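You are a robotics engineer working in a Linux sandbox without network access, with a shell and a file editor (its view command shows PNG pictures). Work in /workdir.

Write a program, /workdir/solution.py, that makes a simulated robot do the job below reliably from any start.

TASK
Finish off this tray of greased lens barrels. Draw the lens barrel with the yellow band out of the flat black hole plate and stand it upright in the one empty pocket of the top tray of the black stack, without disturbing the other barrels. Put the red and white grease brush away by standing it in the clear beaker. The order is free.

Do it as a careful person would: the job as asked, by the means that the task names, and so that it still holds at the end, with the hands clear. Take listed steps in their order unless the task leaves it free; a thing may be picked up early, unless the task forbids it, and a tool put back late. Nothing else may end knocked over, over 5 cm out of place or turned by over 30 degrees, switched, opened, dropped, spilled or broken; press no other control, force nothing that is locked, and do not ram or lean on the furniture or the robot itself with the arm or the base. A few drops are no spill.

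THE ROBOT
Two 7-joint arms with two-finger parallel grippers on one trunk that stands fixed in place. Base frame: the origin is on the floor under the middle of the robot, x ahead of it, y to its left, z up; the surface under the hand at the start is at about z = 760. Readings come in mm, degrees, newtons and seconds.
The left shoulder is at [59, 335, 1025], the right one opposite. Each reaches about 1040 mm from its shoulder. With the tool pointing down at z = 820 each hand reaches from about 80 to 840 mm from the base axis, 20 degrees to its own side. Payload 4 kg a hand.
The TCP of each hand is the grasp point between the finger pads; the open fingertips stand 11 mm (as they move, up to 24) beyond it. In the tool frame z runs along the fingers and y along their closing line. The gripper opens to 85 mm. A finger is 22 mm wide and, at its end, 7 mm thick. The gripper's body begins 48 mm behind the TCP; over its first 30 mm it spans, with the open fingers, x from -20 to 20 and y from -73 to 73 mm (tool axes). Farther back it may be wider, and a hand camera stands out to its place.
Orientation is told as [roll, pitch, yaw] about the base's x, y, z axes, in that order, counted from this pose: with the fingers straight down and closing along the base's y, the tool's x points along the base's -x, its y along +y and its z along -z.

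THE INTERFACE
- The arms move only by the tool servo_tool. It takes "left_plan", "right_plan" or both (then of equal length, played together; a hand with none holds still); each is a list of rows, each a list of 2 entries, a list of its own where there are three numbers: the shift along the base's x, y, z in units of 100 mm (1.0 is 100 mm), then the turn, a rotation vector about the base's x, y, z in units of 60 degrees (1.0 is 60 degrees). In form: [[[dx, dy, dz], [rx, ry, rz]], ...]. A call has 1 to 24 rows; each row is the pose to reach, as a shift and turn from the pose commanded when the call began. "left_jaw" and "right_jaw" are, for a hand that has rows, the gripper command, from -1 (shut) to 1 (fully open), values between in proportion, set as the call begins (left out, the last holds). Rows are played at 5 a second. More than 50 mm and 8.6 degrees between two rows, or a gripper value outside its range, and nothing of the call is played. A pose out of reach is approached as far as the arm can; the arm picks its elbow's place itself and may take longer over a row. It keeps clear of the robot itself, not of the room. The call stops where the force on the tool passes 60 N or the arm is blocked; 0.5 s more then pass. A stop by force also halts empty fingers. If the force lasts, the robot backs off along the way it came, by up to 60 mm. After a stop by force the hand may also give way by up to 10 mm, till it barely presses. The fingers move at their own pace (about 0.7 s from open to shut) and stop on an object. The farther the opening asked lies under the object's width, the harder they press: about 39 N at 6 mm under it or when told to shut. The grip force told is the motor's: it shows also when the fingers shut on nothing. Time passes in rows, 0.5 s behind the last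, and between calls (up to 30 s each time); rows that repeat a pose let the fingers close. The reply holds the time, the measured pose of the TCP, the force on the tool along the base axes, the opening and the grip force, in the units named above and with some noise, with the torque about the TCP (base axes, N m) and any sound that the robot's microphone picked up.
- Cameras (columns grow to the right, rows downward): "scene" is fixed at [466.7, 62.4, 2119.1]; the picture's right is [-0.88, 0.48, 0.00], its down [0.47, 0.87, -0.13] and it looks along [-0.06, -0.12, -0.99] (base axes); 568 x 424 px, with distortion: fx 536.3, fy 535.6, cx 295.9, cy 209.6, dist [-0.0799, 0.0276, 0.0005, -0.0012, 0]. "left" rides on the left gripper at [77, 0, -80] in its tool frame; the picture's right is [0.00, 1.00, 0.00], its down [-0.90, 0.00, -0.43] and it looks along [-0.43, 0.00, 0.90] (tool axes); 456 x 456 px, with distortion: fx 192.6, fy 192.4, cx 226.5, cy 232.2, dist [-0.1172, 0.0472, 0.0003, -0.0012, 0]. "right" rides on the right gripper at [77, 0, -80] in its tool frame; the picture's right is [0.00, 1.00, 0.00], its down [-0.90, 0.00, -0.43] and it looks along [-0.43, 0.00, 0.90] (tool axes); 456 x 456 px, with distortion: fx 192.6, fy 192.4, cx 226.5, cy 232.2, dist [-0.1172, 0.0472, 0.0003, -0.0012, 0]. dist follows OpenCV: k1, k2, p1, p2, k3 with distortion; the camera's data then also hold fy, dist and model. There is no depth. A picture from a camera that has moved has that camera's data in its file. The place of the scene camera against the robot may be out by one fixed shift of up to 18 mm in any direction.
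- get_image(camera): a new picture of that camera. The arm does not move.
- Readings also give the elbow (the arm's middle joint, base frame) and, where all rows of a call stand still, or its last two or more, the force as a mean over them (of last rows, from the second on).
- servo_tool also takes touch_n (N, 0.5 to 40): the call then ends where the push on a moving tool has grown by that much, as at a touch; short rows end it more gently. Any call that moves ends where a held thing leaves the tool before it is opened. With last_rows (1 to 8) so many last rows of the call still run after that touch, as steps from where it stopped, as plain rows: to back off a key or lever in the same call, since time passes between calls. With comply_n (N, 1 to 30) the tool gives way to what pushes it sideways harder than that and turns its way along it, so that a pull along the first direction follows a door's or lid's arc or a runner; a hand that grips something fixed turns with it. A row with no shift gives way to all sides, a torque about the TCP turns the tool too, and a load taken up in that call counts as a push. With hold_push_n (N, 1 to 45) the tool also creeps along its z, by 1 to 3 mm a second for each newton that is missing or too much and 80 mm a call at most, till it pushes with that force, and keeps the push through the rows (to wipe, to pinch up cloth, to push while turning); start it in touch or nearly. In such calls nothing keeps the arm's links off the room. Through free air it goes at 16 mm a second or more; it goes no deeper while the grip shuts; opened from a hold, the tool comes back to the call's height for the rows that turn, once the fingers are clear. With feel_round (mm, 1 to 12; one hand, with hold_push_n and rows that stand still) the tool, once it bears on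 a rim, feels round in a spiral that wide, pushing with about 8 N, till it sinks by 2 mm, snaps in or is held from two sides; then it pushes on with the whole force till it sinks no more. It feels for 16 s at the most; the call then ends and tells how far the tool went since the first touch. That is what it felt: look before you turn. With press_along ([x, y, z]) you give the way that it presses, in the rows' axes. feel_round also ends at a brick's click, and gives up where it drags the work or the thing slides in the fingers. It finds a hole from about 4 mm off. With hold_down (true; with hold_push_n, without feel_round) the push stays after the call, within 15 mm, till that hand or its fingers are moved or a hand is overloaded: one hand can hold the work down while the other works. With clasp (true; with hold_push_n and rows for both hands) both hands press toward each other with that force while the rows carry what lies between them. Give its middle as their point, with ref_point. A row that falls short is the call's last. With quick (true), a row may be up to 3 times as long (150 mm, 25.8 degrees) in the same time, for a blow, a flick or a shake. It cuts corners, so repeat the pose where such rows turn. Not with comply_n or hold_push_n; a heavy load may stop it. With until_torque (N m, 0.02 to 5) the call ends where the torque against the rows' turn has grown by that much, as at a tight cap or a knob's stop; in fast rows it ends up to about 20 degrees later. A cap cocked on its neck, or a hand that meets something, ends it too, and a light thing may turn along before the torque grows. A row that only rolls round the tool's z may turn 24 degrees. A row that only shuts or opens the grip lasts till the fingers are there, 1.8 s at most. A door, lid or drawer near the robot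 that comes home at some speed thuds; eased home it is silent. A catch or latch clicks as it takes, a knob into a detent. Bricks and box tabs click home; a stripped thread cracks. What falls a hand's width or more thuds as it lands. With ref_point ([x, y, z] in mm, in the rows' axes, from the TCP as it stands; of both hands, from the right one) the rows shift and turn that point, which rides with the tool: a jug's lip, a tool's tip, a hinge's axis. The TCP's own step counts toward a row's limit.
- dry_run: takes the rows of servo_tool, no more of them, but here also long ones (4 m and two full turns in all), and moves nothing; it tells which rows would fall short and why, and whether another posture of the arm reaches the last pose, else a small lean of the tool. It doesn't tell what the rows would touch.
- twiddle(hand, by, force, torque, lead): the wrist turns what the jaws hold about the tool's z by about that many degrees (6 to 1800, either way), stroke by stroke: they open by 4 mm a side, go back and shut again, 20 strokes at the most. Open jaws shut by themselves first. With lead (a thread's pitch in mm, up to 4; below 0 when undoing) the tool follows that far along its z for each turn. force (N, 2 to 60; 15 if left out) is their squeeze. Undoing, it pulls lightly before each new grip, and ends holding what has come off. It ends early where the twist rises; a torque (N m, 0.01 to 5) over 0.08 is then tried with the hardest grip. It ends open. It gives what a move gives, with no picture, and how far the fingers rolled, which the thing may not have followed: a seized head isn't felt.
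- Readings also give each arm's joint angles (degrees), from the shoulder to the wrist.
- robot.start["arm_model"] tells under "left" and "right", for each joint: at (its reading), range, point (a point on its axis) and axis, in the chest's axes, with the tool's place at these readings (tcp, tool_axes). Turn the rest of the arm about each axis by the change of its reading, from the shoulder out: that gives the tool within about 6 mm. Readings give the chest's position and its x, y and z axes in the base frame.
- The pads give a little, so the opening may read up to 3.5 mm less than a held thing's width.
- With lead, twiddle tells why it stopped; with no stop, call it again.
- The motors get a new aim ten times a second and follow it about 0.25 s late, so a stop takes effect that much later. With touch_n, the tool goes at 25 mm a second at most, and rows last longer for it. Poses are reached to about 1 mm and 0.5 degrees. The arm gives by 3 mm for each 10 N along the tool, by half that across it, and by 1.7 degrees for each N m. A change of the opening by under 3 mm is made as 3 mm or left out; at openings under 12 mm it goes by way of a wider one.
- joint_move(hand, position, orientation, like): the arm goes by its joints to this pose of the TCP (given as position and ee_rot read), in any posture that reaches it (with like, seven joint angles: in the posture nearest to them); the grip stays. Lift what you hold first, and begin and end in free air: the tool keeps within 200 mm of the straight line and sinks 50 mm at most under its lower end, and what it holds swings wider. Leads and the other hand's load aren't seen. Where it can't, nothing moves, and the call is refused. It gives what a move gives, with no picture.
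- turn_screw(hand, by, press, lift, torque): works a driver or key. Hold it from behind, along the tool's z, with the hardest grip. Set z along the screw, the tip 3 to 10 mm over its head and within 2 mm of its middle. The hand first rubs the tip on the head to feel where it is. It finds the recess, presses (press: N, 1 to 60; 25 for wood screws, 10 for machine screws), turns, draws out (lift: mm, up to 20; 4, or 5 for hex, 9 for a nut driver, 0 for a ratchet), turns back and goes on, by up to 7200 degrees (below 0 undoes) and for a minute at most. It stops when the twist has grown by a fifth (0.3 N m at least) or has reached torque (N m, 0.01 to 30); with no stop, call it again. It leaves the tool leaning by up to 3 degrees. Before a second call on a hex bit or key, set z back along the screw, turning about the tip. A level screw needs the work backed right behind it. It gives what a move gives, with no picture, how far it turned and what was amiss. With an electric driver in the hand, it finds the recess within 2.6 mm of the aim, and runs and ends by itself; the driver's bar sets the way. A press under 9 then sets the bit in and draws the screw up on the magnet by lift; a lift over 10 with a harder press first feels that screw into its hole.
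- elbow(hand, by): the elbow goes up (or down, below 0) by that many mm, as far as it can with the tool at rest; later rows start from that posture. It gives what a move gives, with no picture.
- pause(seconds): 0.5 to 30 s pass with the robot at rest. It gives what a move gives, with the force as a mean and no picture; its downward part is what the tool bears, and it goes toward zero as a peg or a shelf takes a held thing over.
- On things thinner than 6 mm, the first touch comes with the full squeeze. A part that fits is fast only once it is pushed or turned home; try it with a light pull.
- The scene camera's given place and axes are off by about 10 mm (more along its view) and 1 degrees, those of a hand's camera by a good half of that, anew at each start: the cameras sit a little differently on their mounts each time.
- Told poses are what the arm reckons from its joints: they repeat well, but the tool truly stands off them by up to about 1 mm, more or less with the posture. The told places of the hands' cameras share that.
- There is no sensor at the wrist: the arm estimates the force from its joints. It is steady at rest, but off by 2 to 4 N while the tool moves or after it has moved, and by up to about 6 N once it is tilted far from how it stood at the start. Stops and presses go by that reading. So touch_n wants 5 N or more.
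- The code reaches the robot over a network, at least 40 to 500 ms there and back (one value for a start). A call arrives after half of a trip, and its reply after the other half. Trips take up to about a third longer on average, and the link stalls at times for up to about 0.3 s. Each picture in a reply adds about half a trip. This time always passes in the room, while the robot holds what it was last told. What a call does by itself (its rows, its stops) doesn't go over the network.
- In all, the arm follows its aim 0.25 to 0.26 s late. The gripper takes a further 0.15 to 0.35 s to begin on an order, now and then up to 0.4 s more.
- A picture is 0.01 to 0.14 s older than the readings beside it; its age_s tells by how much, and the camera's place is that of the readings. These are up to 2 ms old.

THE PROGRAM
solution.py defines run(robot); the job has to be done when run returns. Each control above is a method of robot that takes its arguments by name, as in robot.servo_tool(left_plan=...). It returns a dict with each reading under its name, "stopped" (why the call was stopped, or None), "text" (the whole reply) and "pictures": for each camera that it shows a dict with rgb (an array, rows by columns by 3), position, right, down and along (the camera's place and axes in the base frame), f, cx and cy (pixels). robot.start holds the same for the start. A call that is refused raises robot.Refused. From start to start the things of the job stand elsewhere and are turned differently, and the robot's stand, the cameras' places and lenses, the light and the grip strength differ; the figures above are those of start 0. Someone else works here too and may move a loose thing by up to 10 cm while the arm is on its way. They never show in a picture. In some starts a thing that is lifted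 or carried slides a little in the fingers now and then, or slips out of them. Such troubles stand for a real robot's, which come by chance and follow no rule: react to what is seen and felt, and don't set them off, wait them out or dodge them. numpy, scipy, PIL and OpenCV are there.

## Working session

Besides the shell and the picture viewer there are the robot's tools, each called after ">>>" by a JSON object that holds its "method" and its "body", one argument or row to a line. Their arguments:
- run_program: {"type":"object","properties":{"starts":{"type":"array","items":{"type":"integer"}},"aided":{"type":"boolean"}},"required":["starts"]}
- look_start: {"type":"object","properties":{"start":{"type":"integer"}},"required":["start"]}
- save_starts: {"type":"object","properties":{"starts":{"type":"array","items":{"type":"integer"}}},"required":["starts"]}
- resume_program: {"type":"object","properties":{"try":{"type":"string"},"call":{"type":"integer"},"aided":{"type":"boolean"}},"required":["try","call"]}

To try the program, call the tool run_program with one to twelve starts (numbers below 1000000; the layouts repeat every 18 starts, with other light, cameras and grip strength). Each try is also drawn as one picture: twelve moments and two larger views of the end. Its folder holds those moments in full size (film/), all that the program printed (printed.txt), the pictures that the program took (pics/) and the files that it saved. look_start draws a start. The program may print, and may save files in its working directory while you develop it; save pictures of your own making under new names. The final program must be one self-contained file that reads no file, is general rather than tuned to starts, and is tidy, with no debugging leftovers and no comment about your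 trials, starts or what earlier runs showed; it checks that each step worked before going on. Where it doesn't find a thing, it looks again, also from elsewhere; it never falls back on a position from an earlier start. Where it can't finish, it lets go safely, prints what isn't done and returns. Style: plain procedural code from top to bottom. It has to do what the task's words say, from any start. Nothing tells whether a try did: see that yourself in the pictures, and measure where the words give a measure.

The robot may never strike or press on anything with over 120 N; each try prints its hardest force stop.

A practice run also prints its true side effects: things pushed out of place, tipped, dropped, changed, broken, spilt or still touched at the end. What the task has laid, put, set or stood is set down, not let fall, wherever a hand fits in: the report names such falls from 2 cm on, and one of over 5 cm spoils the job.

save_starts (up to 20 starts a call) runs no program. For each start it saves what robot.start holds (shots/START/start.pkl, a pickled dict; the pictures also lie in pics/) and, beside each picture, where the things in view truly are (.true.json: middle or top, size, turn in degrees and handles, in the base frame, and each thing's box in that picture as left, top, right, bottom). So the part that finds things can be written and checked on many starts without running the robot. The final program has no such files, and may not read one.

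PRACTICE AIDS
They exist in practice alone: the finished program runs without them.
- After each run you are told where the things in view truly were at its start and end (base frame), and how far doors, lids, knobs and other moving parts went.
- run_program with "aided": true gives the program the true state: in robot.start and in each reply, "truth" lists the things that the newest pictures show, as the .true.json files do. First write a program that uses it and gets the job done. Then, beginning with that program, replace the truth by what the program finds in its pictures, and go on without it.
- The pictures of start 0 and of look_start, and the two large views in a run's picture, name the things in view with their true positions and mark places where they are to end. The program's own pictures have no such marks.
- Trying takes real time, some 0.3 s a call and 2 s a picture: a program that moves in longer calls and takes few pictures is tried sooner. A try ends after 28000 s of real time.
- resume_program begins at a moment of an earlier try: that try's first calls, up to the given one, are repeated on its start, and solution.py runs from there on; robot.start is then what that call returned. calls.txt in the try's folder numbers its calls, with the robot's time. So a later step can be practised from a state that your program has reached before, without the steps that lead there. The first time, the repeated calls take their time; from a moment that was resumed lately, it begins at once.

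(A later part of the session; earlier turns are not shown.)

>>> {"method": "run_program", "body": {
  "starts": [4013,4120,4227,4334,4441,4548,4655,4762,4869,4976,5083,5190],
  "aided": true
}}

```text
start 4013: the program ran to its end; ended at 179 s after 96 calls; force stops 0; side effects: none; picture: runs/038_start4013/film.png
truly, at the start (base frame, mm): sample lens barrel middle [484.0, 94.0, 790.0], turned -90.0 degrees; front right pocket top [488.0, 217.0, 854.0], turned -77.0 degrees; grease brush middle [434.0, -161.0, 764.0], turned 65.0 degrees; beaker top [750.0, -120.0, 764.0], turned -90.0 degrees; lens barrel middle [478.0, 261.0, 872.0], turned -90.0 degrees; lens barrel middle [533.0, 228.0, 872.0], turned -90.0 degrees; lens barrel middle [468.0, 305.0, 872.0], turned -90.0 degrees; lens barrel middle [523.0, 272.0, 872.0], turned -90.0 degrees; lens barrel middle [513.0, 315.0, 872.0], turned -90.0 degrees; lens barrel middle [578.0, 238.0, 872.0], turned -90.0 degrees; lens barrel middle [458.0, 349.0, 872.0], turned -90.0 degrees; lens barrel middle [568.0, 282.0, 872.0], turned -90.0 degrees; lens barrel middle [503.0, 359.0, 872.0], turned -90.0 degrees; lens barrel middle [558.0, 326.0, 872.0], turned -90.0 degrees; top blister tray middle [562.0, 303.0, 862.0], turned -77.0 degrees; greased lens barrel middle [622.0, 248.0, 872.0], turned -137.0 degrees
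truly, at the end (base frame, mm): sample lens barrel middle [487.0, 217.0, 872.0], turned -90.0 degrees; front right pocket top [488.0, 217.0, 854.0], turned -77.0 degrees; grease brush middle [773.0, -106.0, 854.0], turned 27.0 degrees; beaker top [750.0, -120.0, 764.0], turned -90.0 degrees; lens barrel middle [458.0, 349.0, 872.0], turned -90.0 degrees; lens barrel middle [503.0, 359.0, 872.0], turned -90.0 degrees; lens barrel middle [468.0, 305.0, 872.0], turned -90.0 degrees; lens barrel middle [548.0, 370.0, 872.0], turned -90.0 degrees; lens barrel middle [513.0, 315.0, 872.0], turned -90.0 degrees; lens barrel middle [558.0, 326.0, 872.0], turned -90.0 degrees; lens barrel middle [478.0, 261.0, 872.0], turned -90.0 degrees; greased lens barrel middle [592.0, 380.0, 872.0], turned -136.0 degrees; lens barrel middle [523.0, 272.0, 872.0], turned -90.0 degrees; top blister tray middle [562.0, 303.0, 862.0], turned -77.0 degrees; greased lens barrel middle [602.0, 336.0, 872.0], turned -128.0 degrees; lens barrel middle [568.0, 282.0, 872.0], turned -90.0 degrees
148 ['stand_brush'] right short
t 179 pics 36 takes 1/1 pokes 1

start 4120: the program ran to its end; ended at 191 s after 96 calls; force stops 0; side effects: none; picture: runs/038_start4120/film.png
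truly, at the start (base frame, mm): sample lens barrel middle [484.0, 44.0, 790.0], turned -90.0 degrees; front right pocket top [488.0, 167.0, 854.0], turned -77.0 degrees; grease brush middle [434.0, -211.0, 764.0], turned 65.0 degrees; beaker top [763.0, -129.0, 764.0], turned -65.0 degrees; lens barrel middle [478.0, 211.0, 872.0], turned -90.0 degrees; lens barrel middle [468.0, 255.0, 872.0], turned -90.0 degrees; lens barrel middle [533.0, 178.0, 872.0], turned -90.0 degrees; lens barrel middle [523.0, 222.0, 872.0], turned -90.0 degrees; lens barrel middle [513.0, 265.0, 872.0], turned -90.0 degrees; lens barrel middle [458.0, 299.0, 872.0], turned -90.0 degrees; lens barrel middle [578.0, 188.0, 872.0], turned -90.0 degrees; lens barrel middle [568.0, 232.0, 872.0], turned -90.0 degrees; lens barrel middle [503.0, 309.0, 872.0], turned -90.0 degrees; lens barrel middle [558.0, 276.0, 872.0], turned -90.0 degrees; top blister tray middle [562.0, 253.0, 862.0], turned -77.0 degrees; lens barrel middle [548.0, 320.0, 872.0], turned -90.0 degrees
truly, at the end (base frame, mm): sample lens barrel middle [488.0, 167.0, 872.0], turned -90.0 degrees; front right pocket top [488.0, 167.0, 854.0], turned -77.0 degrees; grease brush middle [785.0, -115.0, 855.0], turned 26.0 degrees; beaker top [763.0, -129.0, 764.0], turned -65.0 degrees; lens barrel middle [458.0, 299.0, 872.0], turned -90.0 degrees; lens barrel middle [503.0, 309.0, 872.0], turned -90.0 degrees; lens barrel middle [548.0, 320.0, 872.0], turned -90.0 degrees; lens barrel middle [468.0, 255.0, 872.0], turned -90.0 degrees; lens barrel middle [513.0, 265.0, 872.0], turned -90.0 degrees; greased lens barrel middle [592.0, 330.0, 872.0], turned -136.0 degrees; lens barrel middle [558.0, 276.0, 872.0],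 turned -90.0 degrees; greased lens barrel middle [602.0, 286.0, 872.0], turned -128.0 degrees; lens barrel middle [478.0, 211.0, 872.0], turned -90.0 degrees; lens barrel middle [523.0, 222.0, 872.0], turned -90.0 degrees; greased lens barrel middle [637.0, 340.0, 872.0], turned 155.0 degrees; top blister tray middle [562.0, 253.0, 862.0], turned -77.0 degrees
158 ['stand_brush'] right short
t 191 pics 36 takes 1/1 pokes 1

start 4227: the program ran to its end; ended at 205 s after 96 calls; force stops 0; side effects: none; picture: runs/038_start4227/film.png
truly, at the start (base frame, mm): sample lens barrel middle [484.0, 44.0, 790.0], turned -90.0 degrees; front right pocket top [488.0, 167.0, 854.0], turned -77.0 degrees; grease brush middle [434.0, -211.0, 764.0], turned 65.0 degrees; beaker top [750.0, -170.0, 764.0], turned -90.0 degrees; lens barrel middle [478.0, 211.0, 872.0], turned -90.0 degrees; lens barrel middle [468.0, 255.0, 872.0], turned -90.0 degrees; lens barrel middle [523.0, 222.0, 872.0], turned -90.0 degrees; lens barrel middle [533.0, 178.0, 872.0], turned -90.0 degrees; lens barrel middle [458.0, 299.0, 872.0], turned -90.0 degrees; lens barrel middle [513.0, 265.0, 872.0], turned -90.0 degrees; lens barrel middle [503.0, 309.0, 872.0], turned -90.0 degrees; lens barrel middle [568.0, 232.0, 872.0], turned -90.0 degrees; lens barrel middle [578.0, 188.0, 872.0], turned -90.0 degrees; lens barrel middle [558.0, 276.0, 872.0], turned -90.0 degrees; top blister tray middle [562.0, 253.0, 862.0], turned -77.0 degrees; lens barrel middle [548.0, 320.0, 872.0], turned -90.0 degrees
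truly, at the end (base frame, mm): sample lens barrel middle [488.0, 167.0, 872.0], turned -75.0 degrees; front right pocket top [488.0, 167.0, 854.0], turned -77.0 degrees; grease brush middle [773.0, -157.0, 854.0], turned 25.0 degrees; beaker top [750.0, -170.0, 764.0], turned -90.0 degrees; lens barrel middle [458.0, 299.0, 872.0], turned -90.0 degrees; lens barrel middle [503.0, 309.0, 872.0], turned -90.0 degrees; lens barrel middle [548.0, 320.0, 872.0], turned -90.0 degrees; lens barrel middle [468.0, 255.0, 872.0], turned -90.0 degrees; lens barrel middle [513.0, 265.0, 872.0], turned -90.0 degrees; greased lens barrel middle [592.0, 330.0, 872.0], turned -136.0 degrees; lens barrel middle [558.0, 276.0, 872.0], turned -90.0 degrees; greased lens barrel middle [602.0, 286.0, 872.0], turned -128.0 degrees; lens barrel middle [478.0, 211.0, 872.0], turned -90.0 degrees; lens barrel middle [523.0, 222.0, 872.0], turned -90.0 degrees; greased lens barrel middle [637.0, 340.0, 872.0], turned 155.0 degrees; top blister tray middle [562.0, 253.0, 862.0], turned -77.0 degrees
t 204 pics 36 takes 1/1 pokes 1

start 4334: the program ran to its end; ended at 171 s after 96 calls; force stops 0; side effects: none; picture: runs/038_start4334/film.png
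truly, at the start (base frame, mm): sample lens barrel middle [434.0, 94.0, 790.0], turned -90.0 degrees; front right pocket top [438.0, 217.0, 854.0], turned -77.0 degrees; grease brush middle [384.0, -161.0, 764.0], turned 65.0 degrees; beaker top [751.0, -130.0, 764.0], turned -52.0 degrees; lens barrel middle [428.0, 261.0, 872.0], turned -90.0 degrees; lens barrel middle [483.0, 228.0, 872.0], turned -90.0 degrees; lens barrel middle [473.0, 272.0, 872.0], turned -90.0 degrees; lens barrel middle [418.0, 305.0, 872.0], turned -90.0 degrees; lens barrel middle [528.0, 238.0, 872.0], turned -90.0 degrees; lens barrel middle [463.0, 315.0, 872.0], turned -90.0 degrees; lens barrel middle [518.0, 282.0, 872.0], turned -90.0 degrees; lens barrel middle [408.0, 349.0, 872.0], turned -90.0 degrees; lens barrel middle [508.0, 326.0, 872.0], turned -90.0 degrees; top blister tray middle [512.0, 303.0, 862.0], turned -77.0 degrees; lens barrel middle [453.0, 359.0, 872.0], turned -90.0 degrees; greased lens barrel middle [572.0, 248.0, 872.0], turned -137.0 degrees
truly, at the end (base frame, mm): sample lens barrel middle [439.0, 217.0, 872.0], turned -91.0 degrees; front right pocket top [438.0, 217.0, 854.0], turned -77.0 degrees; grease brush middle [773.0, -114.0, 855.0], turned 25.0 degrees; beaker top [751.0, -130.0, 764.0], turned -52.0 degrees; lens barrel middle [453.0, 359.0, 872.0], turned -90.0 degrees; lens barrel middle [498.0, 370.0, 872.0], turned -90.0 degrees; lens barrel middle [408.0, 349.0, 872.0], turned -90.0 degrees; lens barrel middle [463.0, 315.0, 872.0], turned -90.0 degrees; lens barrel middle [508.0, 326.0, 872.0], turned -90.0 degrees; greased lens barrel middle [542.0, 380.0, 872.0], turned -136.0 degrees; lens barrel middle [418.0, 305.0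, 872.0], turned -90.0 degrees; greased lens barrel middle [552.0, 336.0, 872.0], turned -128.0 degrees; lens barrel middle [473.0, 272.0, 872.0], turned -90.0 degrees; top blister tray middle [512.0, 303.0, 862.0], turned -77.0 degrees; lens barrel middle [518.0, 282.0, 872.0], turned -90.0 degrees; greased lens barrel middle [587.0, 390.0, 872.0], turned 155.0 degrees
truly, parts that move: bench scale tare button slides from 0 (shut) to 2 (open) mm: -0 at the start, -0 to -0 on the way, -0 at the end
t 171 pics 36 takes 1/1 pokes 1

start 4441: the program ran to its end; ended at 194 s after 96 calls; force stops 0; side effects: none; picture: runs/038_start4441/film.png
truly, at the start (base frame, mm): sample lens barrel middle [534.0, -6.0, 790.0], turned -90.0 degrees; front right pocket top [538.0, 117.0, 854.0], turned -77.0 degrees; grease brush middle [484.0, -261.0, 764.0], turned 65.0 degrees; beaker top [800.0, -220.0, 764.0], turned -90.0 degrees; lens barrel middle [528.0, 161.0, 872.0], turned -90.0 degrees; lens barrel middle [518.0, 205.0, 872.0], turned -90.0 degrees; lens barrel middle [508.0, 249.0, 872.0], turned -90.0 degrees; lens barrel middle [583.0, 128.0, 872.0], turned -90.0 degrees; lens barrel middle [573.0, 172.0, 872.0], turned -90.0 degrees; lens barrel middle [563.0, 215.0, 872.0], turned -90.0 degrees; lens barrel middle [553.0, 259.0, 872.0], turned -90.0 degrees; lens barrel middle [484.0, 28.0, 790.0], turned -150.0 degrees; lens barrel middle [628.0, 138.0, 872.0], turned -90.0 degrees; lens barrel middle [618.0, 182.0, 872.0], turned -90.0 degrees; lens barrel middle [608.0, 226.0, 872.0], turned -90.0 degrees; folded white wipe middle [457.0, -191.0, 765.0], its own corners [[461.0, -129.0, 761.0], [454.0, -129.0, 762.0],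 [450.0, -131.0, 763.0], [461.0, -133.0, 764.0]], 28% lying open
truly, at the end (base frame, mm): sample lens barrel middle [539.0, 118.0, 872.0], turned -76.0 degrees; front right pocket top [538.0, 117.0, 854.0], turned -77.0 degrees; grease brush middle [824.0, -207.0, 855.0], turned 19.0 degrees; beaker top [800.0, -220.0, 764.0], turned -90.0 degrees; lens barrel middle [508.0, 249.0, 872.0], turned -90.0 degrees; lens barrel middle [553.0, 259.0, 872.0], turned -90.0 degrees; lens barrel middle [598.0, 270.0, 872.0], turned -90.0 degrees; lens barrel middle [518.0, 205.0, 872.0], turned -90.0 degrees; lens barrel middle [563.0, 215.0, 872.0], turned -90.0 degrees; black mesh dust cover middle [512.0, -421.0, 794.0], its own corners [[447.0, -378.0, 762.0], [408.0, -476.0, 763.0], [606.0, -520.0, 765.0], [604.0, -328.0, 762.0]], 65% lying open; greased lens barrel middle [642.0, 280.0, 872.0], turned -136.0 degrees; lens barrel middle [608.0, 226.0, 872.0], turned -90.0 degrees; lens barrel middle [528.0, 161.0, 872.0], turned -90.0 degrees; lens barrel middle [573.0, 172.0, 872.0], turned -90.0 degrees; greased lens barrel middle [652.0, 236.0, 872.0], turned -128.0 degrees; greased lens barrel middle [687.0, 290.0, 872.0], turned 155.0 degrees
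truly, parts that move: loupe case lid turns from 0 (shut) to 100 (open) degrees: -0 at the start, -0 to -0 on the way, -0 at the end
122 ['stand_brush'] right short
162 ['stand_brush'] right short
t 194 pics 36 takes 1/1 pokes 1

start 4548: the program ran to its end; ended at 178 s after 96 calls; force stops 0; side effects: none; picture: runs/038_start4548/film.png
truly, at the start (base frame, mm): sample lens barrel middle [534.0, 44.0, 790.0], turned -90.0 degrees; front right pocket top [538.0, 167.0, 854.0], turned -77.0 degrees; grease brush middle [484.0, -211.0, 764.0], turned 65.0 degrees; beaker top [858.0, -118.0, 764.0], turned -77.0 degrees; folded white wipe middle [457.0, -141.0, 765.0], its own corners [[461.0, -79.0, 761.0], [454.0, -79.0, 762.0], [450.0, -81.0, 763.0], [461.0, -83.0, 764.0]], 28% lying open; grease dish middle [577.0, -186.0, 773.0], turned -90.0 degrees; white wrapping paper middle [597.0, -180.0, 768.0], its own corners [[560.0, -48.0, 788.0], [462.0, -227.0, 760.0], [632.0, -310.0, 772.0], [725.0, -141.0, 781.0]], 96% lying open; lens barrel middle [528.0, 211.0, 872.0], turned -90.0 degrees; earthing lead middle [388.0, -190.0, 717.0]; black mesh dust cover middle [512.0, -371.0, 794.0], its own corners [[447.0, -328.0, 762.0], [408.0, -426.0, 763.0], [606.0, -470.0, 765.0], [604.0, -278.0, 762.0]], 65% lying open; lens barrel middle [518.0, 255.0, 872.0], turned -90.0 degrees; lens barrel middle [484.0, 78.0, 790.0], turned -150.0 degrees; lens barrel middle [614.0, 3.0, 790.0], turned -6.0 degrees; lens barrel middle [583.0, 178.0, 872.0], turned -90.0 degrees; lens barrel middle [508.0, 299.0, 872.0], turned -90.0 degrees; lens barrel middle [573.0, 222.0, 872.0], turned -90.0 degrees
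truly, at the end (base frame, mm): sample lens barrel middle [537.0, 167.0, 872.0], turned -90.0 degrees; front right pocket top [538.0, 167.0, 854.0], turned -77.0 degrees; grease brush middle [880.0, -104.0, 855.0], turned 25.0 degrees; beaker top [858.0, -118.0, 764.0], turned -77.0 degrees; lens barrel middle [508.0, 299.0, 872.0], turned -90.0 degrees; lens barrel middle [553.0, 309.0, 872.0], turned -90.0 degrees; lens barrel middle [518.0, 255.0, 872.0], turned -90.0 degrees; lens barrel middle [598.0, 320.0, 872.0], turned -90.0 degrees; lens barrel middle [563.0, 265.0, 872.0], turned -90.0 degrees; lens barrel middle [608.0, 276.0, 872.0], turned -90.0 degrees; lens barrel middle [528.0, 211.0, 872.0], turned -90.0 degrees; greased lens barrel middle [642.0, 330.0, 872.0], turned -136.0 degrees; lens barrel middle [573.0, 222.0, 872.0], turned -90.0 degrees; black mesh dust cover middle [512.0, -371.0, 794.0], its own corners [[447.0, -328.0, 762.0], [408.0, -426.0, 763.0], [606.0, -470.0, 765.0], [604.0, -278.0, 762.0]], 65% lying open; top blister tray middle [612.0, 253.0, 862.0], turned -77.0 degrees; clear tray cover middle [519.0, -609.0, 858.0], turned -100.0 degrees
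truly, parts that move: loupe case lid turns from 0 (shut) to 100 (open) degrees: -0 at the start, -0 to -0 on the way, -0 at the end; bench scale tare button slides from 0 (shut) to 2 (open) mm: -0 at the start, -0 to -0 on the way, -0 at the end
111 ['stand_brush'] right short
150 ['stand_brush'] right short
t 178 pics 36 takes 1/1 pokes 1

start 4655: the program ran to its end; ended at 187 s after 96 calls; force stops 0; side effects: none; picture: runs/038_start4655/film.png
truly, at the start (base frame, mm): sample lens barrel middle [534.0, 94.0, 790.0], turned -90.0 degrees; front right pocket top [538.0, 217.0, 854.0], turned -77.0 degrees; grease brush middle [484.0, -161.0, 764.0], turned 65.0 degrees; beaker top [800.0, -120.0, 764.0], turned -90.0 degrees; lens barrel middle [528.0, 261.0, 872.0], turned -90.0 degrees; lens barrel middle [518.0, 305.0, 872.0], turned -90.0 degrees; lens barrel middle [573.0, 272.0, 872.0], turned -90.0 degrees; lens barrel middle [583.0, 228.0, 872.0], turned -90.0 degrees; lens barrel middle [563.0, 315.0, 872.0], turned -90.0 degrees; lens barrel middle [508.0, 349.0, 872.0], turned -90.0 degrees; lens barrel middle [553.0, 359.0, 872.0], turned -90.0 degrees; lens barrel middle [618.0, 282.0, 872.0], turned -90.0 degrees; lens barrel middle [628.0, 238.0, 872.0], turned -90.0 degrees; lens barrel middle [608.0, 326.0, 872.0], turned -90.0 degrees; top blister tray middle [612.0, 303.0, 862.0], turned -77.0 degrees; lens barrel middle [598.0, 370.0, 872.0], turned -90.0 degrees
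truly, at the end (base frame, mm): sample lens barrel middle [538.0, 218.0, 872.0], turned -90.0 degrees; front right pocket top [538.0, 217.0, 854.0], turned -77.0 degrees; grease brush middle [823.0, -107.0, 854.0], turned 25.0 degrees; beaker top [800.0, -120.0, 764.0], turned -90.0 degrees; lens barrel middle [508.0, 349.0, 872.0], turned -90.0 degrees; lens barrel middle [553.0, 359.0, 872.0], turned -90.0 degrees; lens barrel middle [518.0, 305.0, 872.0], turned -90.0 degrees; lens barrel middle [563.0, 315.0, 872.0], turned -90.0 degrees; lens barrel middle [598.0, 370.0, 872.0], turned -90.0 degrees; lens barrel middle [528.0, 261.0, 872.0], turned -90.0 degrees; lens barrel middle [608.0, 326.0, 872.0], turned -90.0 degrees; lens barrel middle [573.0, 272.0, 872.0], turned -90.0 degrees; clear tray cover middle [519.0, -559.0, 858.0], turned -100.0 degrees; greased lens barrel middle [642.0, 380.0, 872.0], turned -136.0 degrees; clear tray cover middle [519.0, -559.0, 850.0], turned -100.0 degrees; top blister tray middle [612.0, 303.0, 862.0], turned -77.0 degrees
116 ['stand_brush'] right short
155 ['stand_brush'] right short
t 186 pics 36 takes 1/1 pokes 1

start 4762: the program ran to its end; ended at 171 s after 96 calls; force stops 0; side effects: none; picture: runs/038_start4762/film.png
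truly, at the start (base frame, mm): sample lens barrel middle [484.0, 44.0, 790.0], turned -90.0 degrees; front right pocket top [488.0, 167.0, 854.0], turned -77.0 degrees; grease brush middle [434.0, -211.0, 764.0], turned 65.0 degrees; beaker top [750.0, -170.0, 764.0], turned -90.0 degrees; lens barrel middle [478.0, 211.0, 872.0], turned -90.0 degrees; lens barrel middle [468.0, 255.0, 872.0], turned -90.0 degrees; lens barrel middle [533.0, 178.0, 872.0], turned -90.0 degrees; lens barrel middle [523.0, 222.0, 872.0], turned -90.0 degrees; lens barrel middle [458.0, 299.0, 872.0], turned -90.0 degrees; lens barrel middle [513.0, 265.0, 872.0], turned -90.0 degrees; lens barrel middle [503.0, 309.0, 872.0], turned -90.0 degrees; lens barrel middle [578.0, 188.0, 872.0], turned -90.0 degrees; lens barrel middle [568.0, 232.0, 872.0], turned -90.0 degrees; folded white wipe middle [407.0, -141.0, 765.0], its own corners [[411.0, -79.0, 761.0], [404.0, -79.0, 762.0], [400.0, -81.0, 763.0], [411.0, -83.0, 764.0]], 28% lying open; lens barrel middle [558.0, 276.0, 872.0], turned -90.0 degrees; top blister tray middle [562.0, 253.0, 862.0], turned -77.0 degrees
truly, at the end (base frame, mm): sample lens barrel middle [488.0, 167.0, 872.0], turned -90.0 degrees; front right pocket top [488.0, 167.0, 854.0], turned -77.0 degrees; grease brush middle [773.0, -157.0, 854.0], turned 24.0 degrees; beaker top [750.0, -170.0, 764.0], turned -90.0 degrees; lens barrel middle [458.0, 299.0, 872.0], turned -90.0 degrees; lens barrel middle [503.0, 309.0, 872.0], turned -90.0 degrees; lens barrel middle [548.0, 320.0, 872.0], turned -90.0 degrees; lens barrel middle [468.0, 255.0, 872.0], turned -90.0 degrees; lens barrel middle [513.0, 265.0, 872.0], turned -90.0 degrees; greased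 lens barrel middle [592.0, 330.0, 872.0], turned -136.0 degrees; lens barrel middle [558.0, 276.0, 872.0], turned -90.0 degrees; lens barrel middle [478.0, 211.0, 872.0], turned -90.0 degrees; greased lens barrel middle [602.0, 286.0, 872.0], turned -128.0 degrees; lens barrel middle [523.0, 222.0, 872.0], turned -90.0 degrees; greased lens barrel middle [637.0, 340.0, 872.0], turned 155.0 degrees; top blister tray middle [562.0, 253.0, 862.0], turned -77.0 degrees
truly, parts that move: loupe case lid turns from 0 (shut) to 100 (open) degrees: -0 at the start, -0 to -0 on the way, -0 at the end
t 171 pics 36 takes 1/1 pokes 1

start 4869: the program ran to its end; ended at 177 s after 96 calls; force stops 0; side effects: none; picture: runs/038_start4869/film.png
truly, at the start (base frame, mm): sample lens barrel middle [484.0, -6.0, 790.0], turned -90.0 degrees; front right pocket top [488.0, 117.0, 854.0], turned -77.0 degrees; grease brush middle [434.0, -261.0, 764.0], turned 65.0 degrees; beaker top [750.0, -220.0, 764.0], turned -90.0 degrees; lens barrel middle [478.0, 161.0, 872.0], turned -90.0 degrees; lens barrel middle [533.0, 128.0, 872.0], turned -90.0 degrees; lens barrel middle [468.0, 205.0, 872.0], turned -90.0 degrees; lens barrel middle [523.0, 172.0, 872.0], turned -90.0 degrees; black mesh dust cover middle [462.0, -421.0, 794.0], its own corners [[397.0, -378.0, 762.0], [358.0, -476.0, 763.0], [556.0, -520.0, 765.0], [554.0, -328.0, 762.0]], 65% lying open; lens barrel middle [458.0, 249.0, 872.0], turned -90.0 degrees; lens barrel middle [513.0, 215.0, 872.0], turned -90.0 degrees; lens barrel middle [578.0, 138.0, 872.0], turned -90.0 degrees; grease dish middle [527.0, -236.0, 773.0], turned -90.0 degrees; lens barrel middle [434.0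, 28.0, 790.0], turned -150.0 degrees; lens barrel middle [568.0, 182.0, 872.0], turned -90.0 degrees; white wrapping paper middle [547.0, -230.0, 768.0], its own corners [[510.0, -98.0, 788.0], [412.0, -277.0, 760.0], [582.0, -360.0, 772.0], [675.0, -191.0, 781.0]], 96% lying open
truly, at the end (base frame, mm): sample lens barrel middle [488.0, 117.0, 872.0], turned -90.0 degrees; front right pocket top [488.0, 117.0, 854.0], turned -77.0 degrees; grease brush middle [774.0, -207.0, 855.0], turned 19.0 degrees; beaker top [750.0, -220.0, 764.0], turned -90.0 degrees; lens barrel middle [503.0, 259.0, 872.0], turned -90.0 degrees; lens barrel middle [458.0, 249.0, 872.0], turned -90.0 degrees; lens barrel middle [548.0, 270.0, 872.0], turned -90.0 degrees; greased lens barrel middle [592.0, 280.0, 872.0], turned -136.0 degrees; lens barrel middle [513.0, 215.0, 872.0], turned -90.0 degrees; lens barrel middle [468.0, 205.0, 872.0], turned -90.0 degrees; lens barrel middle [558.0, 226.0, 872.0], turned -90.0 degrees; black mesh dust cover middle [462.0, -421.0, 794.0], its own corners [[397.0, -378.0, 762.0], [358.0, -476.0, 763.0], [556.0, -520.0, 765.0], [554.0, -328.0, 762.0]], 65% lying open; greased lens barrel middle [637.0, 290.0, 872.0], turned 154.0 degrees; greased lens barrel middle [602.0, 236.0, 872.0], turned -128.0 degrees; top blister tray middle [562.0, 203.0, 862.0], turned -77.0 degrees; lens barrel middle [523.0, 172.0, 872.0], turned -90.0 degrees
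truly, parts that move: loupe case lid turns from 0 (shut) to 100 (open) degrees: -0 at the start, -0 to -0 on the way, -0 at the end
t 177 pics 36 takes 1/1 pokes 1

start 4976: the program ran to its end; ended at 208 s after 96 calls; force stops 0; side effects: none; picture: runs/038_start4976/film.png
truly, at the start (base frame, mm): sample lens barrel middle [484.0, 44.0, 790.0], turned -90.0 degrees; front right pocket top [488.0, 167.0, 854.0], turned -77.0 degrees; grease brush middle [434.0, -211.0, 764.0], turned 65.0 degrees; beaker top [750.0, -170.0, 764.0], turned -90.0 degrees; lens barrel middle [478.0, 211.0, 872.0], turned -90.0 degrees; lens barrel middle [468.0, 255.0, 872.0], turned -90.0 degrees; lens barrel middle [523.0, 222.0, 872.0], turned -90.0 degrees; lens barrel middle [533.0, 178.0, 872.0], turned -90.0 degrees; lens barrel middle [513.0, 265.0, 872.0], turned -90.0 degrees; lens barrel middle [458.0, 299.0, 872.0], turned -90.0 degrees; lens barrel middle [503.0, 309.0, 872.0], turned -90.0 degrees; lens barrel middle [568.0, 232.0, 872.0], turned -90.0 degrees; lens barrel middle [578.0, 188.0, 872.0], turned -90.0 degrees; lens barrel middle [558.0, 276.0, 872.0], turned -90.0 degrees; top blister tray middle [562.0, 253.0, 862.0], turned -77.0 degrees; lens barrel middle [548.0, 320.0, 872.0], turned -90.0 degrees
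truly, at the end (base frame, mm): sample lens barrel middle [488.0, 167.0, 872.0], turned -91.0 degrees; front right pocket top [488.0, 167.0, 854.0], turned -77.0 degrees; grease brush middle [773.0, -157.0, 855.0], turned 23.0 degrees; beaker top [750.0, -170.0, 764.0], turned -90.0 degrees; lens barrel middle [458.0, 299.0, 872.0], turned -90.0 degrees; lens barrel middle [503.0, 309.0, 872.0], turned -90.0 degrees; lens barrel middle [548.0, 320.0, 872.0], turned -90.0 degrees; lens barrel middle [468.0, 255.0, 872.0], turned -90.0 degrees; lens barrel middle [513.0, 265.0, 872.0], turned -90.0 degrees; greased lens barrel middle [592.0, 330.0, 872.0], turned -136.0 degrees; lens barrel middle [558.0, 276.0, 872.0], turned -90.0 degrees; greased lens barrel middle [602.0, 286.0, 872.0], turned -128.0 degrees; lens barrel middle [478.0, 211.0, 872.0], turned -90.0 degrees; lens barrel middle [523.0, 222.0, 872.0], turned -90.0 degrees; greased lens barrel middle [637.0, 340.0, 872.0], turned 155.0 degrees; top blister tray middle [562.0, 253.0, 862.0], turned -77.0 degrees
t 207 pics 36 takes 1/1 pokes 1

start 5083: the program ran to its end; ended at 195 s after 97 calls; force stops 0; side effects: none; picture: runs/038_start5083/film.png
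truly, at the start (base frame, mm): sample lens barrel middle [534.0, 94.0, 790.0], turned -90.0 degrees; front right pocket top [538.0, 217.0, 854.0], turned -77.0 degrees; grease brush middle [484.0, -161.0, 764.0], turned 65.0 degrees; beaker top [873.0, -122.0, 764.0], turned -147.0 degrees; lens barrel middle [528.0, 261.0, 872.0], turned -90.0 degrees; lens barrel middle [518.0, 305.0, 872.0], turned -90.0 degrees; lens barrel middle [508.0, 349.0, 872.0], turned -90.0 degrees; lens barrel middle [573.0, 272.0, 872.0], turned -90.0 degrees; lens barrel middle [583.0, 228.0, 872.0], turned -90.0 degrees; lens barrel middle [563.0, 315.0, 872.0], turned -90.0 degrees; lens barrel middle [553.0, 359.0, 872.0], turned -90.0 degrees; lens barrel middle [618.0, 282.0, 872.0], turned -90.0 degrees; lens barrel middle [628.0, 238.0, 872.0], turned -90.0 degrees; lens barrel middle [608.0, 326.0, 872.0], turned -90.0 degrees; top blister tray middle [612.0, 303.0, 862.0], turned -77.0 degrees; lens barrel middle [484.0, 128.0, 790.0], turned -150.0 degrees
truly, at the end (base frame, mm): sample lens barrel middle [538.0, 218.0, 872.0], turned -90.0 degrees; front right pocket top [538.0, 217.0, 854.0], turned -77.0 degrees; grease brush middle [897.0, -106.0, 853.0], turned 25.0 degrees; beaker top [873.0, -122.0, 764.0], turned -147.0 degrees; lens barrel middle [508.0, 349.0, 872.0], turned -90.0 degrees; lens barrel middle [553.0, 359.0, 872.0], turned -90.0 degrees; lens barrel middle [518.0, 305.0, 872.0], turned -90.0 degrees; lens barrel middle [563.0, 315.0, 872.0], turned -90.0 degrees; lens barrel middle [598.0, 370.0, 872.0], turned -90.0 degrees; lens barrel middle [528.0, 261.0, 872.0], turned -90.0 degrees; lens barrel middle [608.0, 326.0, 872.0], turned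 -90.0 degrees; lens barrel middle [573.0, 272.0, 872.0], turned -90.0 degrees; clear tray cover middle [519.0, -559.0, 858.0], turned -100.0 degrees; greased lens barrel middle [642.0, 380.0, 872.0], turned -136.0 degrees; clear tray cover middle [519.0, -559.0, 850.0], turned -100.0 degrees; top blister tray middle [612.0, 303.0, 862.0], turned -77.0 degrees
truly, parts that move: bench scale tare button slides from 0 (shut) to 2 (open) mm: -0 at the start, -0 to -0 on the way, -0 at the end
124 ['stand_brush'] right short
164 ['stand_brush'] right short
t 195 pics 36 takes 1/1 pokes 1

start 5190: the program ran to its end; ended at 179 s after 96 calls; force stops 0; side effects: none; picture: runs/038_start5190/film.png
truly, at the start (base frame, mm): sample lens barrel middle [484.0, 44.0, 790.0], turned -90.0 degrees; front right pocket top [488.0, 167.0, 854.0], turned -77.0 degrees; grease brush middle [434.0, -211.0, 764.0], turned 65.0 degrees; beaker top [795.0, -164.0, 764.0], turned 173.0 degrees; lens barrel middle [478.0, 211.0, 872.0], turned -90.0 degrees; lens barrel middle [533.0, 178.0, 872.0], turned -90.0 degrees; lens barrel middle [523.0, 222.0, 872.0], turned -90.0 degrees; lens barrel middle [468.0, 255.0, 872.0], turned -90.0 degrees; lens barrel middle [578.0, 188.0, 872.0], turned -90.0 degrees; lens barrel middle [513.0, 265.0, 872.0], turned -90.0 degrees; lens barrel middle [568.0, 232.0, 872.0], turned -90.0 degrees; lens barrel middle [458.0, 299.0, 872.0], turned -90.0 degrees; top blister tray middle [562.0, 253.0, 862.0], turned -77.0 degrees; greased lens barrel middle [622.0, 198.0, 872.0], turned -137.0 degrees; lens barrel middle [558.0, 276.0, 872.0], turned -90.0 degrees; lens barrel middle [503.0, 309.0, 872.0], turned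 -90.0 degrees
truly, at the end (base frame, mm): sample lens barrel middle [487.0, 167.0, 872.0], turned -75.0 degrees; front right pocket top [488.0, 167.0, 854.0], turned -77.0 degrees; grease brush middle [820.0, -153.0, 854.0], turned 19.0 degrees; beaker top [795.0, -164.0, 764.0], turned 173.0 degrees; lens barrel middle [458.0, 299.0, 872.0], turned -90.0 degrees; lens barrel middle [503.0, 309.0, 872.0], turned -90.0 degrees; lens barrel middle [548.0, 320.0, 872.0], turned -90.0 degrees; lens barrel middle [468.0, 255.0, 872.0], turned -90.0 degrees; lens barrel middle [513.0, 265.0, 872.0], turned -90.0 degrees; greased lens barrel middle [592.0, 330.0, 872.0], turned -136.0 degrees; lens barrel middle [558.0, 276.0, 872.0], turned -90.0 degrees; greased lens barrel middle [602.0, 286.0, 872.0], turned -128.0 degrees; lens barrel middle [478.0, 211.0, 872.0], turned -90.0 degrees; lens barrel middle [523.0, 222.0, 872.0], turned -90.0 degrees; greased lens barrel middle [637.0, 340.0, 872.0], turned 155.0 degrees; top blister tray middle [562.0, 253.0, 862.0], turned -77.0 degrees
truly, parts that move: bench scale tare button slides from 0 (shut) to 2 (open) mm: -0 at the start, -0 to -0 on the way, -0 at the end
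110 ['stand_brush'] right short
148 ['stand_brush'] right short
t 179 pics 36 takes 1/1 pokes 1
```

```bash
cd /workdir; for f in runs/*/printed.txt; do if grep -v emulated $f | grep -q -i "left the\|slip\|slid"; then echo $f $(grep -v emulated $f | grep -i "left the\|slip\|slid" | cut -c1-110 | head -2); fi; done; grep -l -i "slid" runs/*/log.txt | head
```

```text
runs/011_start12/printed.txt 72 ['carry_barrel'] stopped in row 7 (left hand): the held thing left the tool; the commanded pose i 238 ['carry_brush'] stopped in row 16 (right hand): the held thing left the tool; the commanded pose
runs/020_start13/printed.txt 136 ['carry_barrel'] stopped in row 7 (left hand): the held thing left the tool; the commanded pose i
runs/029_start10/printed.txt 106 ['stand_brush'] stopped in row 4 (right hand): the held thing left the tool; the commanded pose
runs/030_start201/printed.txt 159 ['lower_brush'] stopped in row 5 (right hand): the held thing left the tool; the commanded pose
runs/031_start1106/printed.txt 49 ['carry_barrel'] stopped in row 7 (left hand): the held thing left the tool; the commanded pose i
runs/032_start7/printed.txt 111 ['stand_brush'] stopped in row 5 (right hand): the held thing left the tool; the commanded pose
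```

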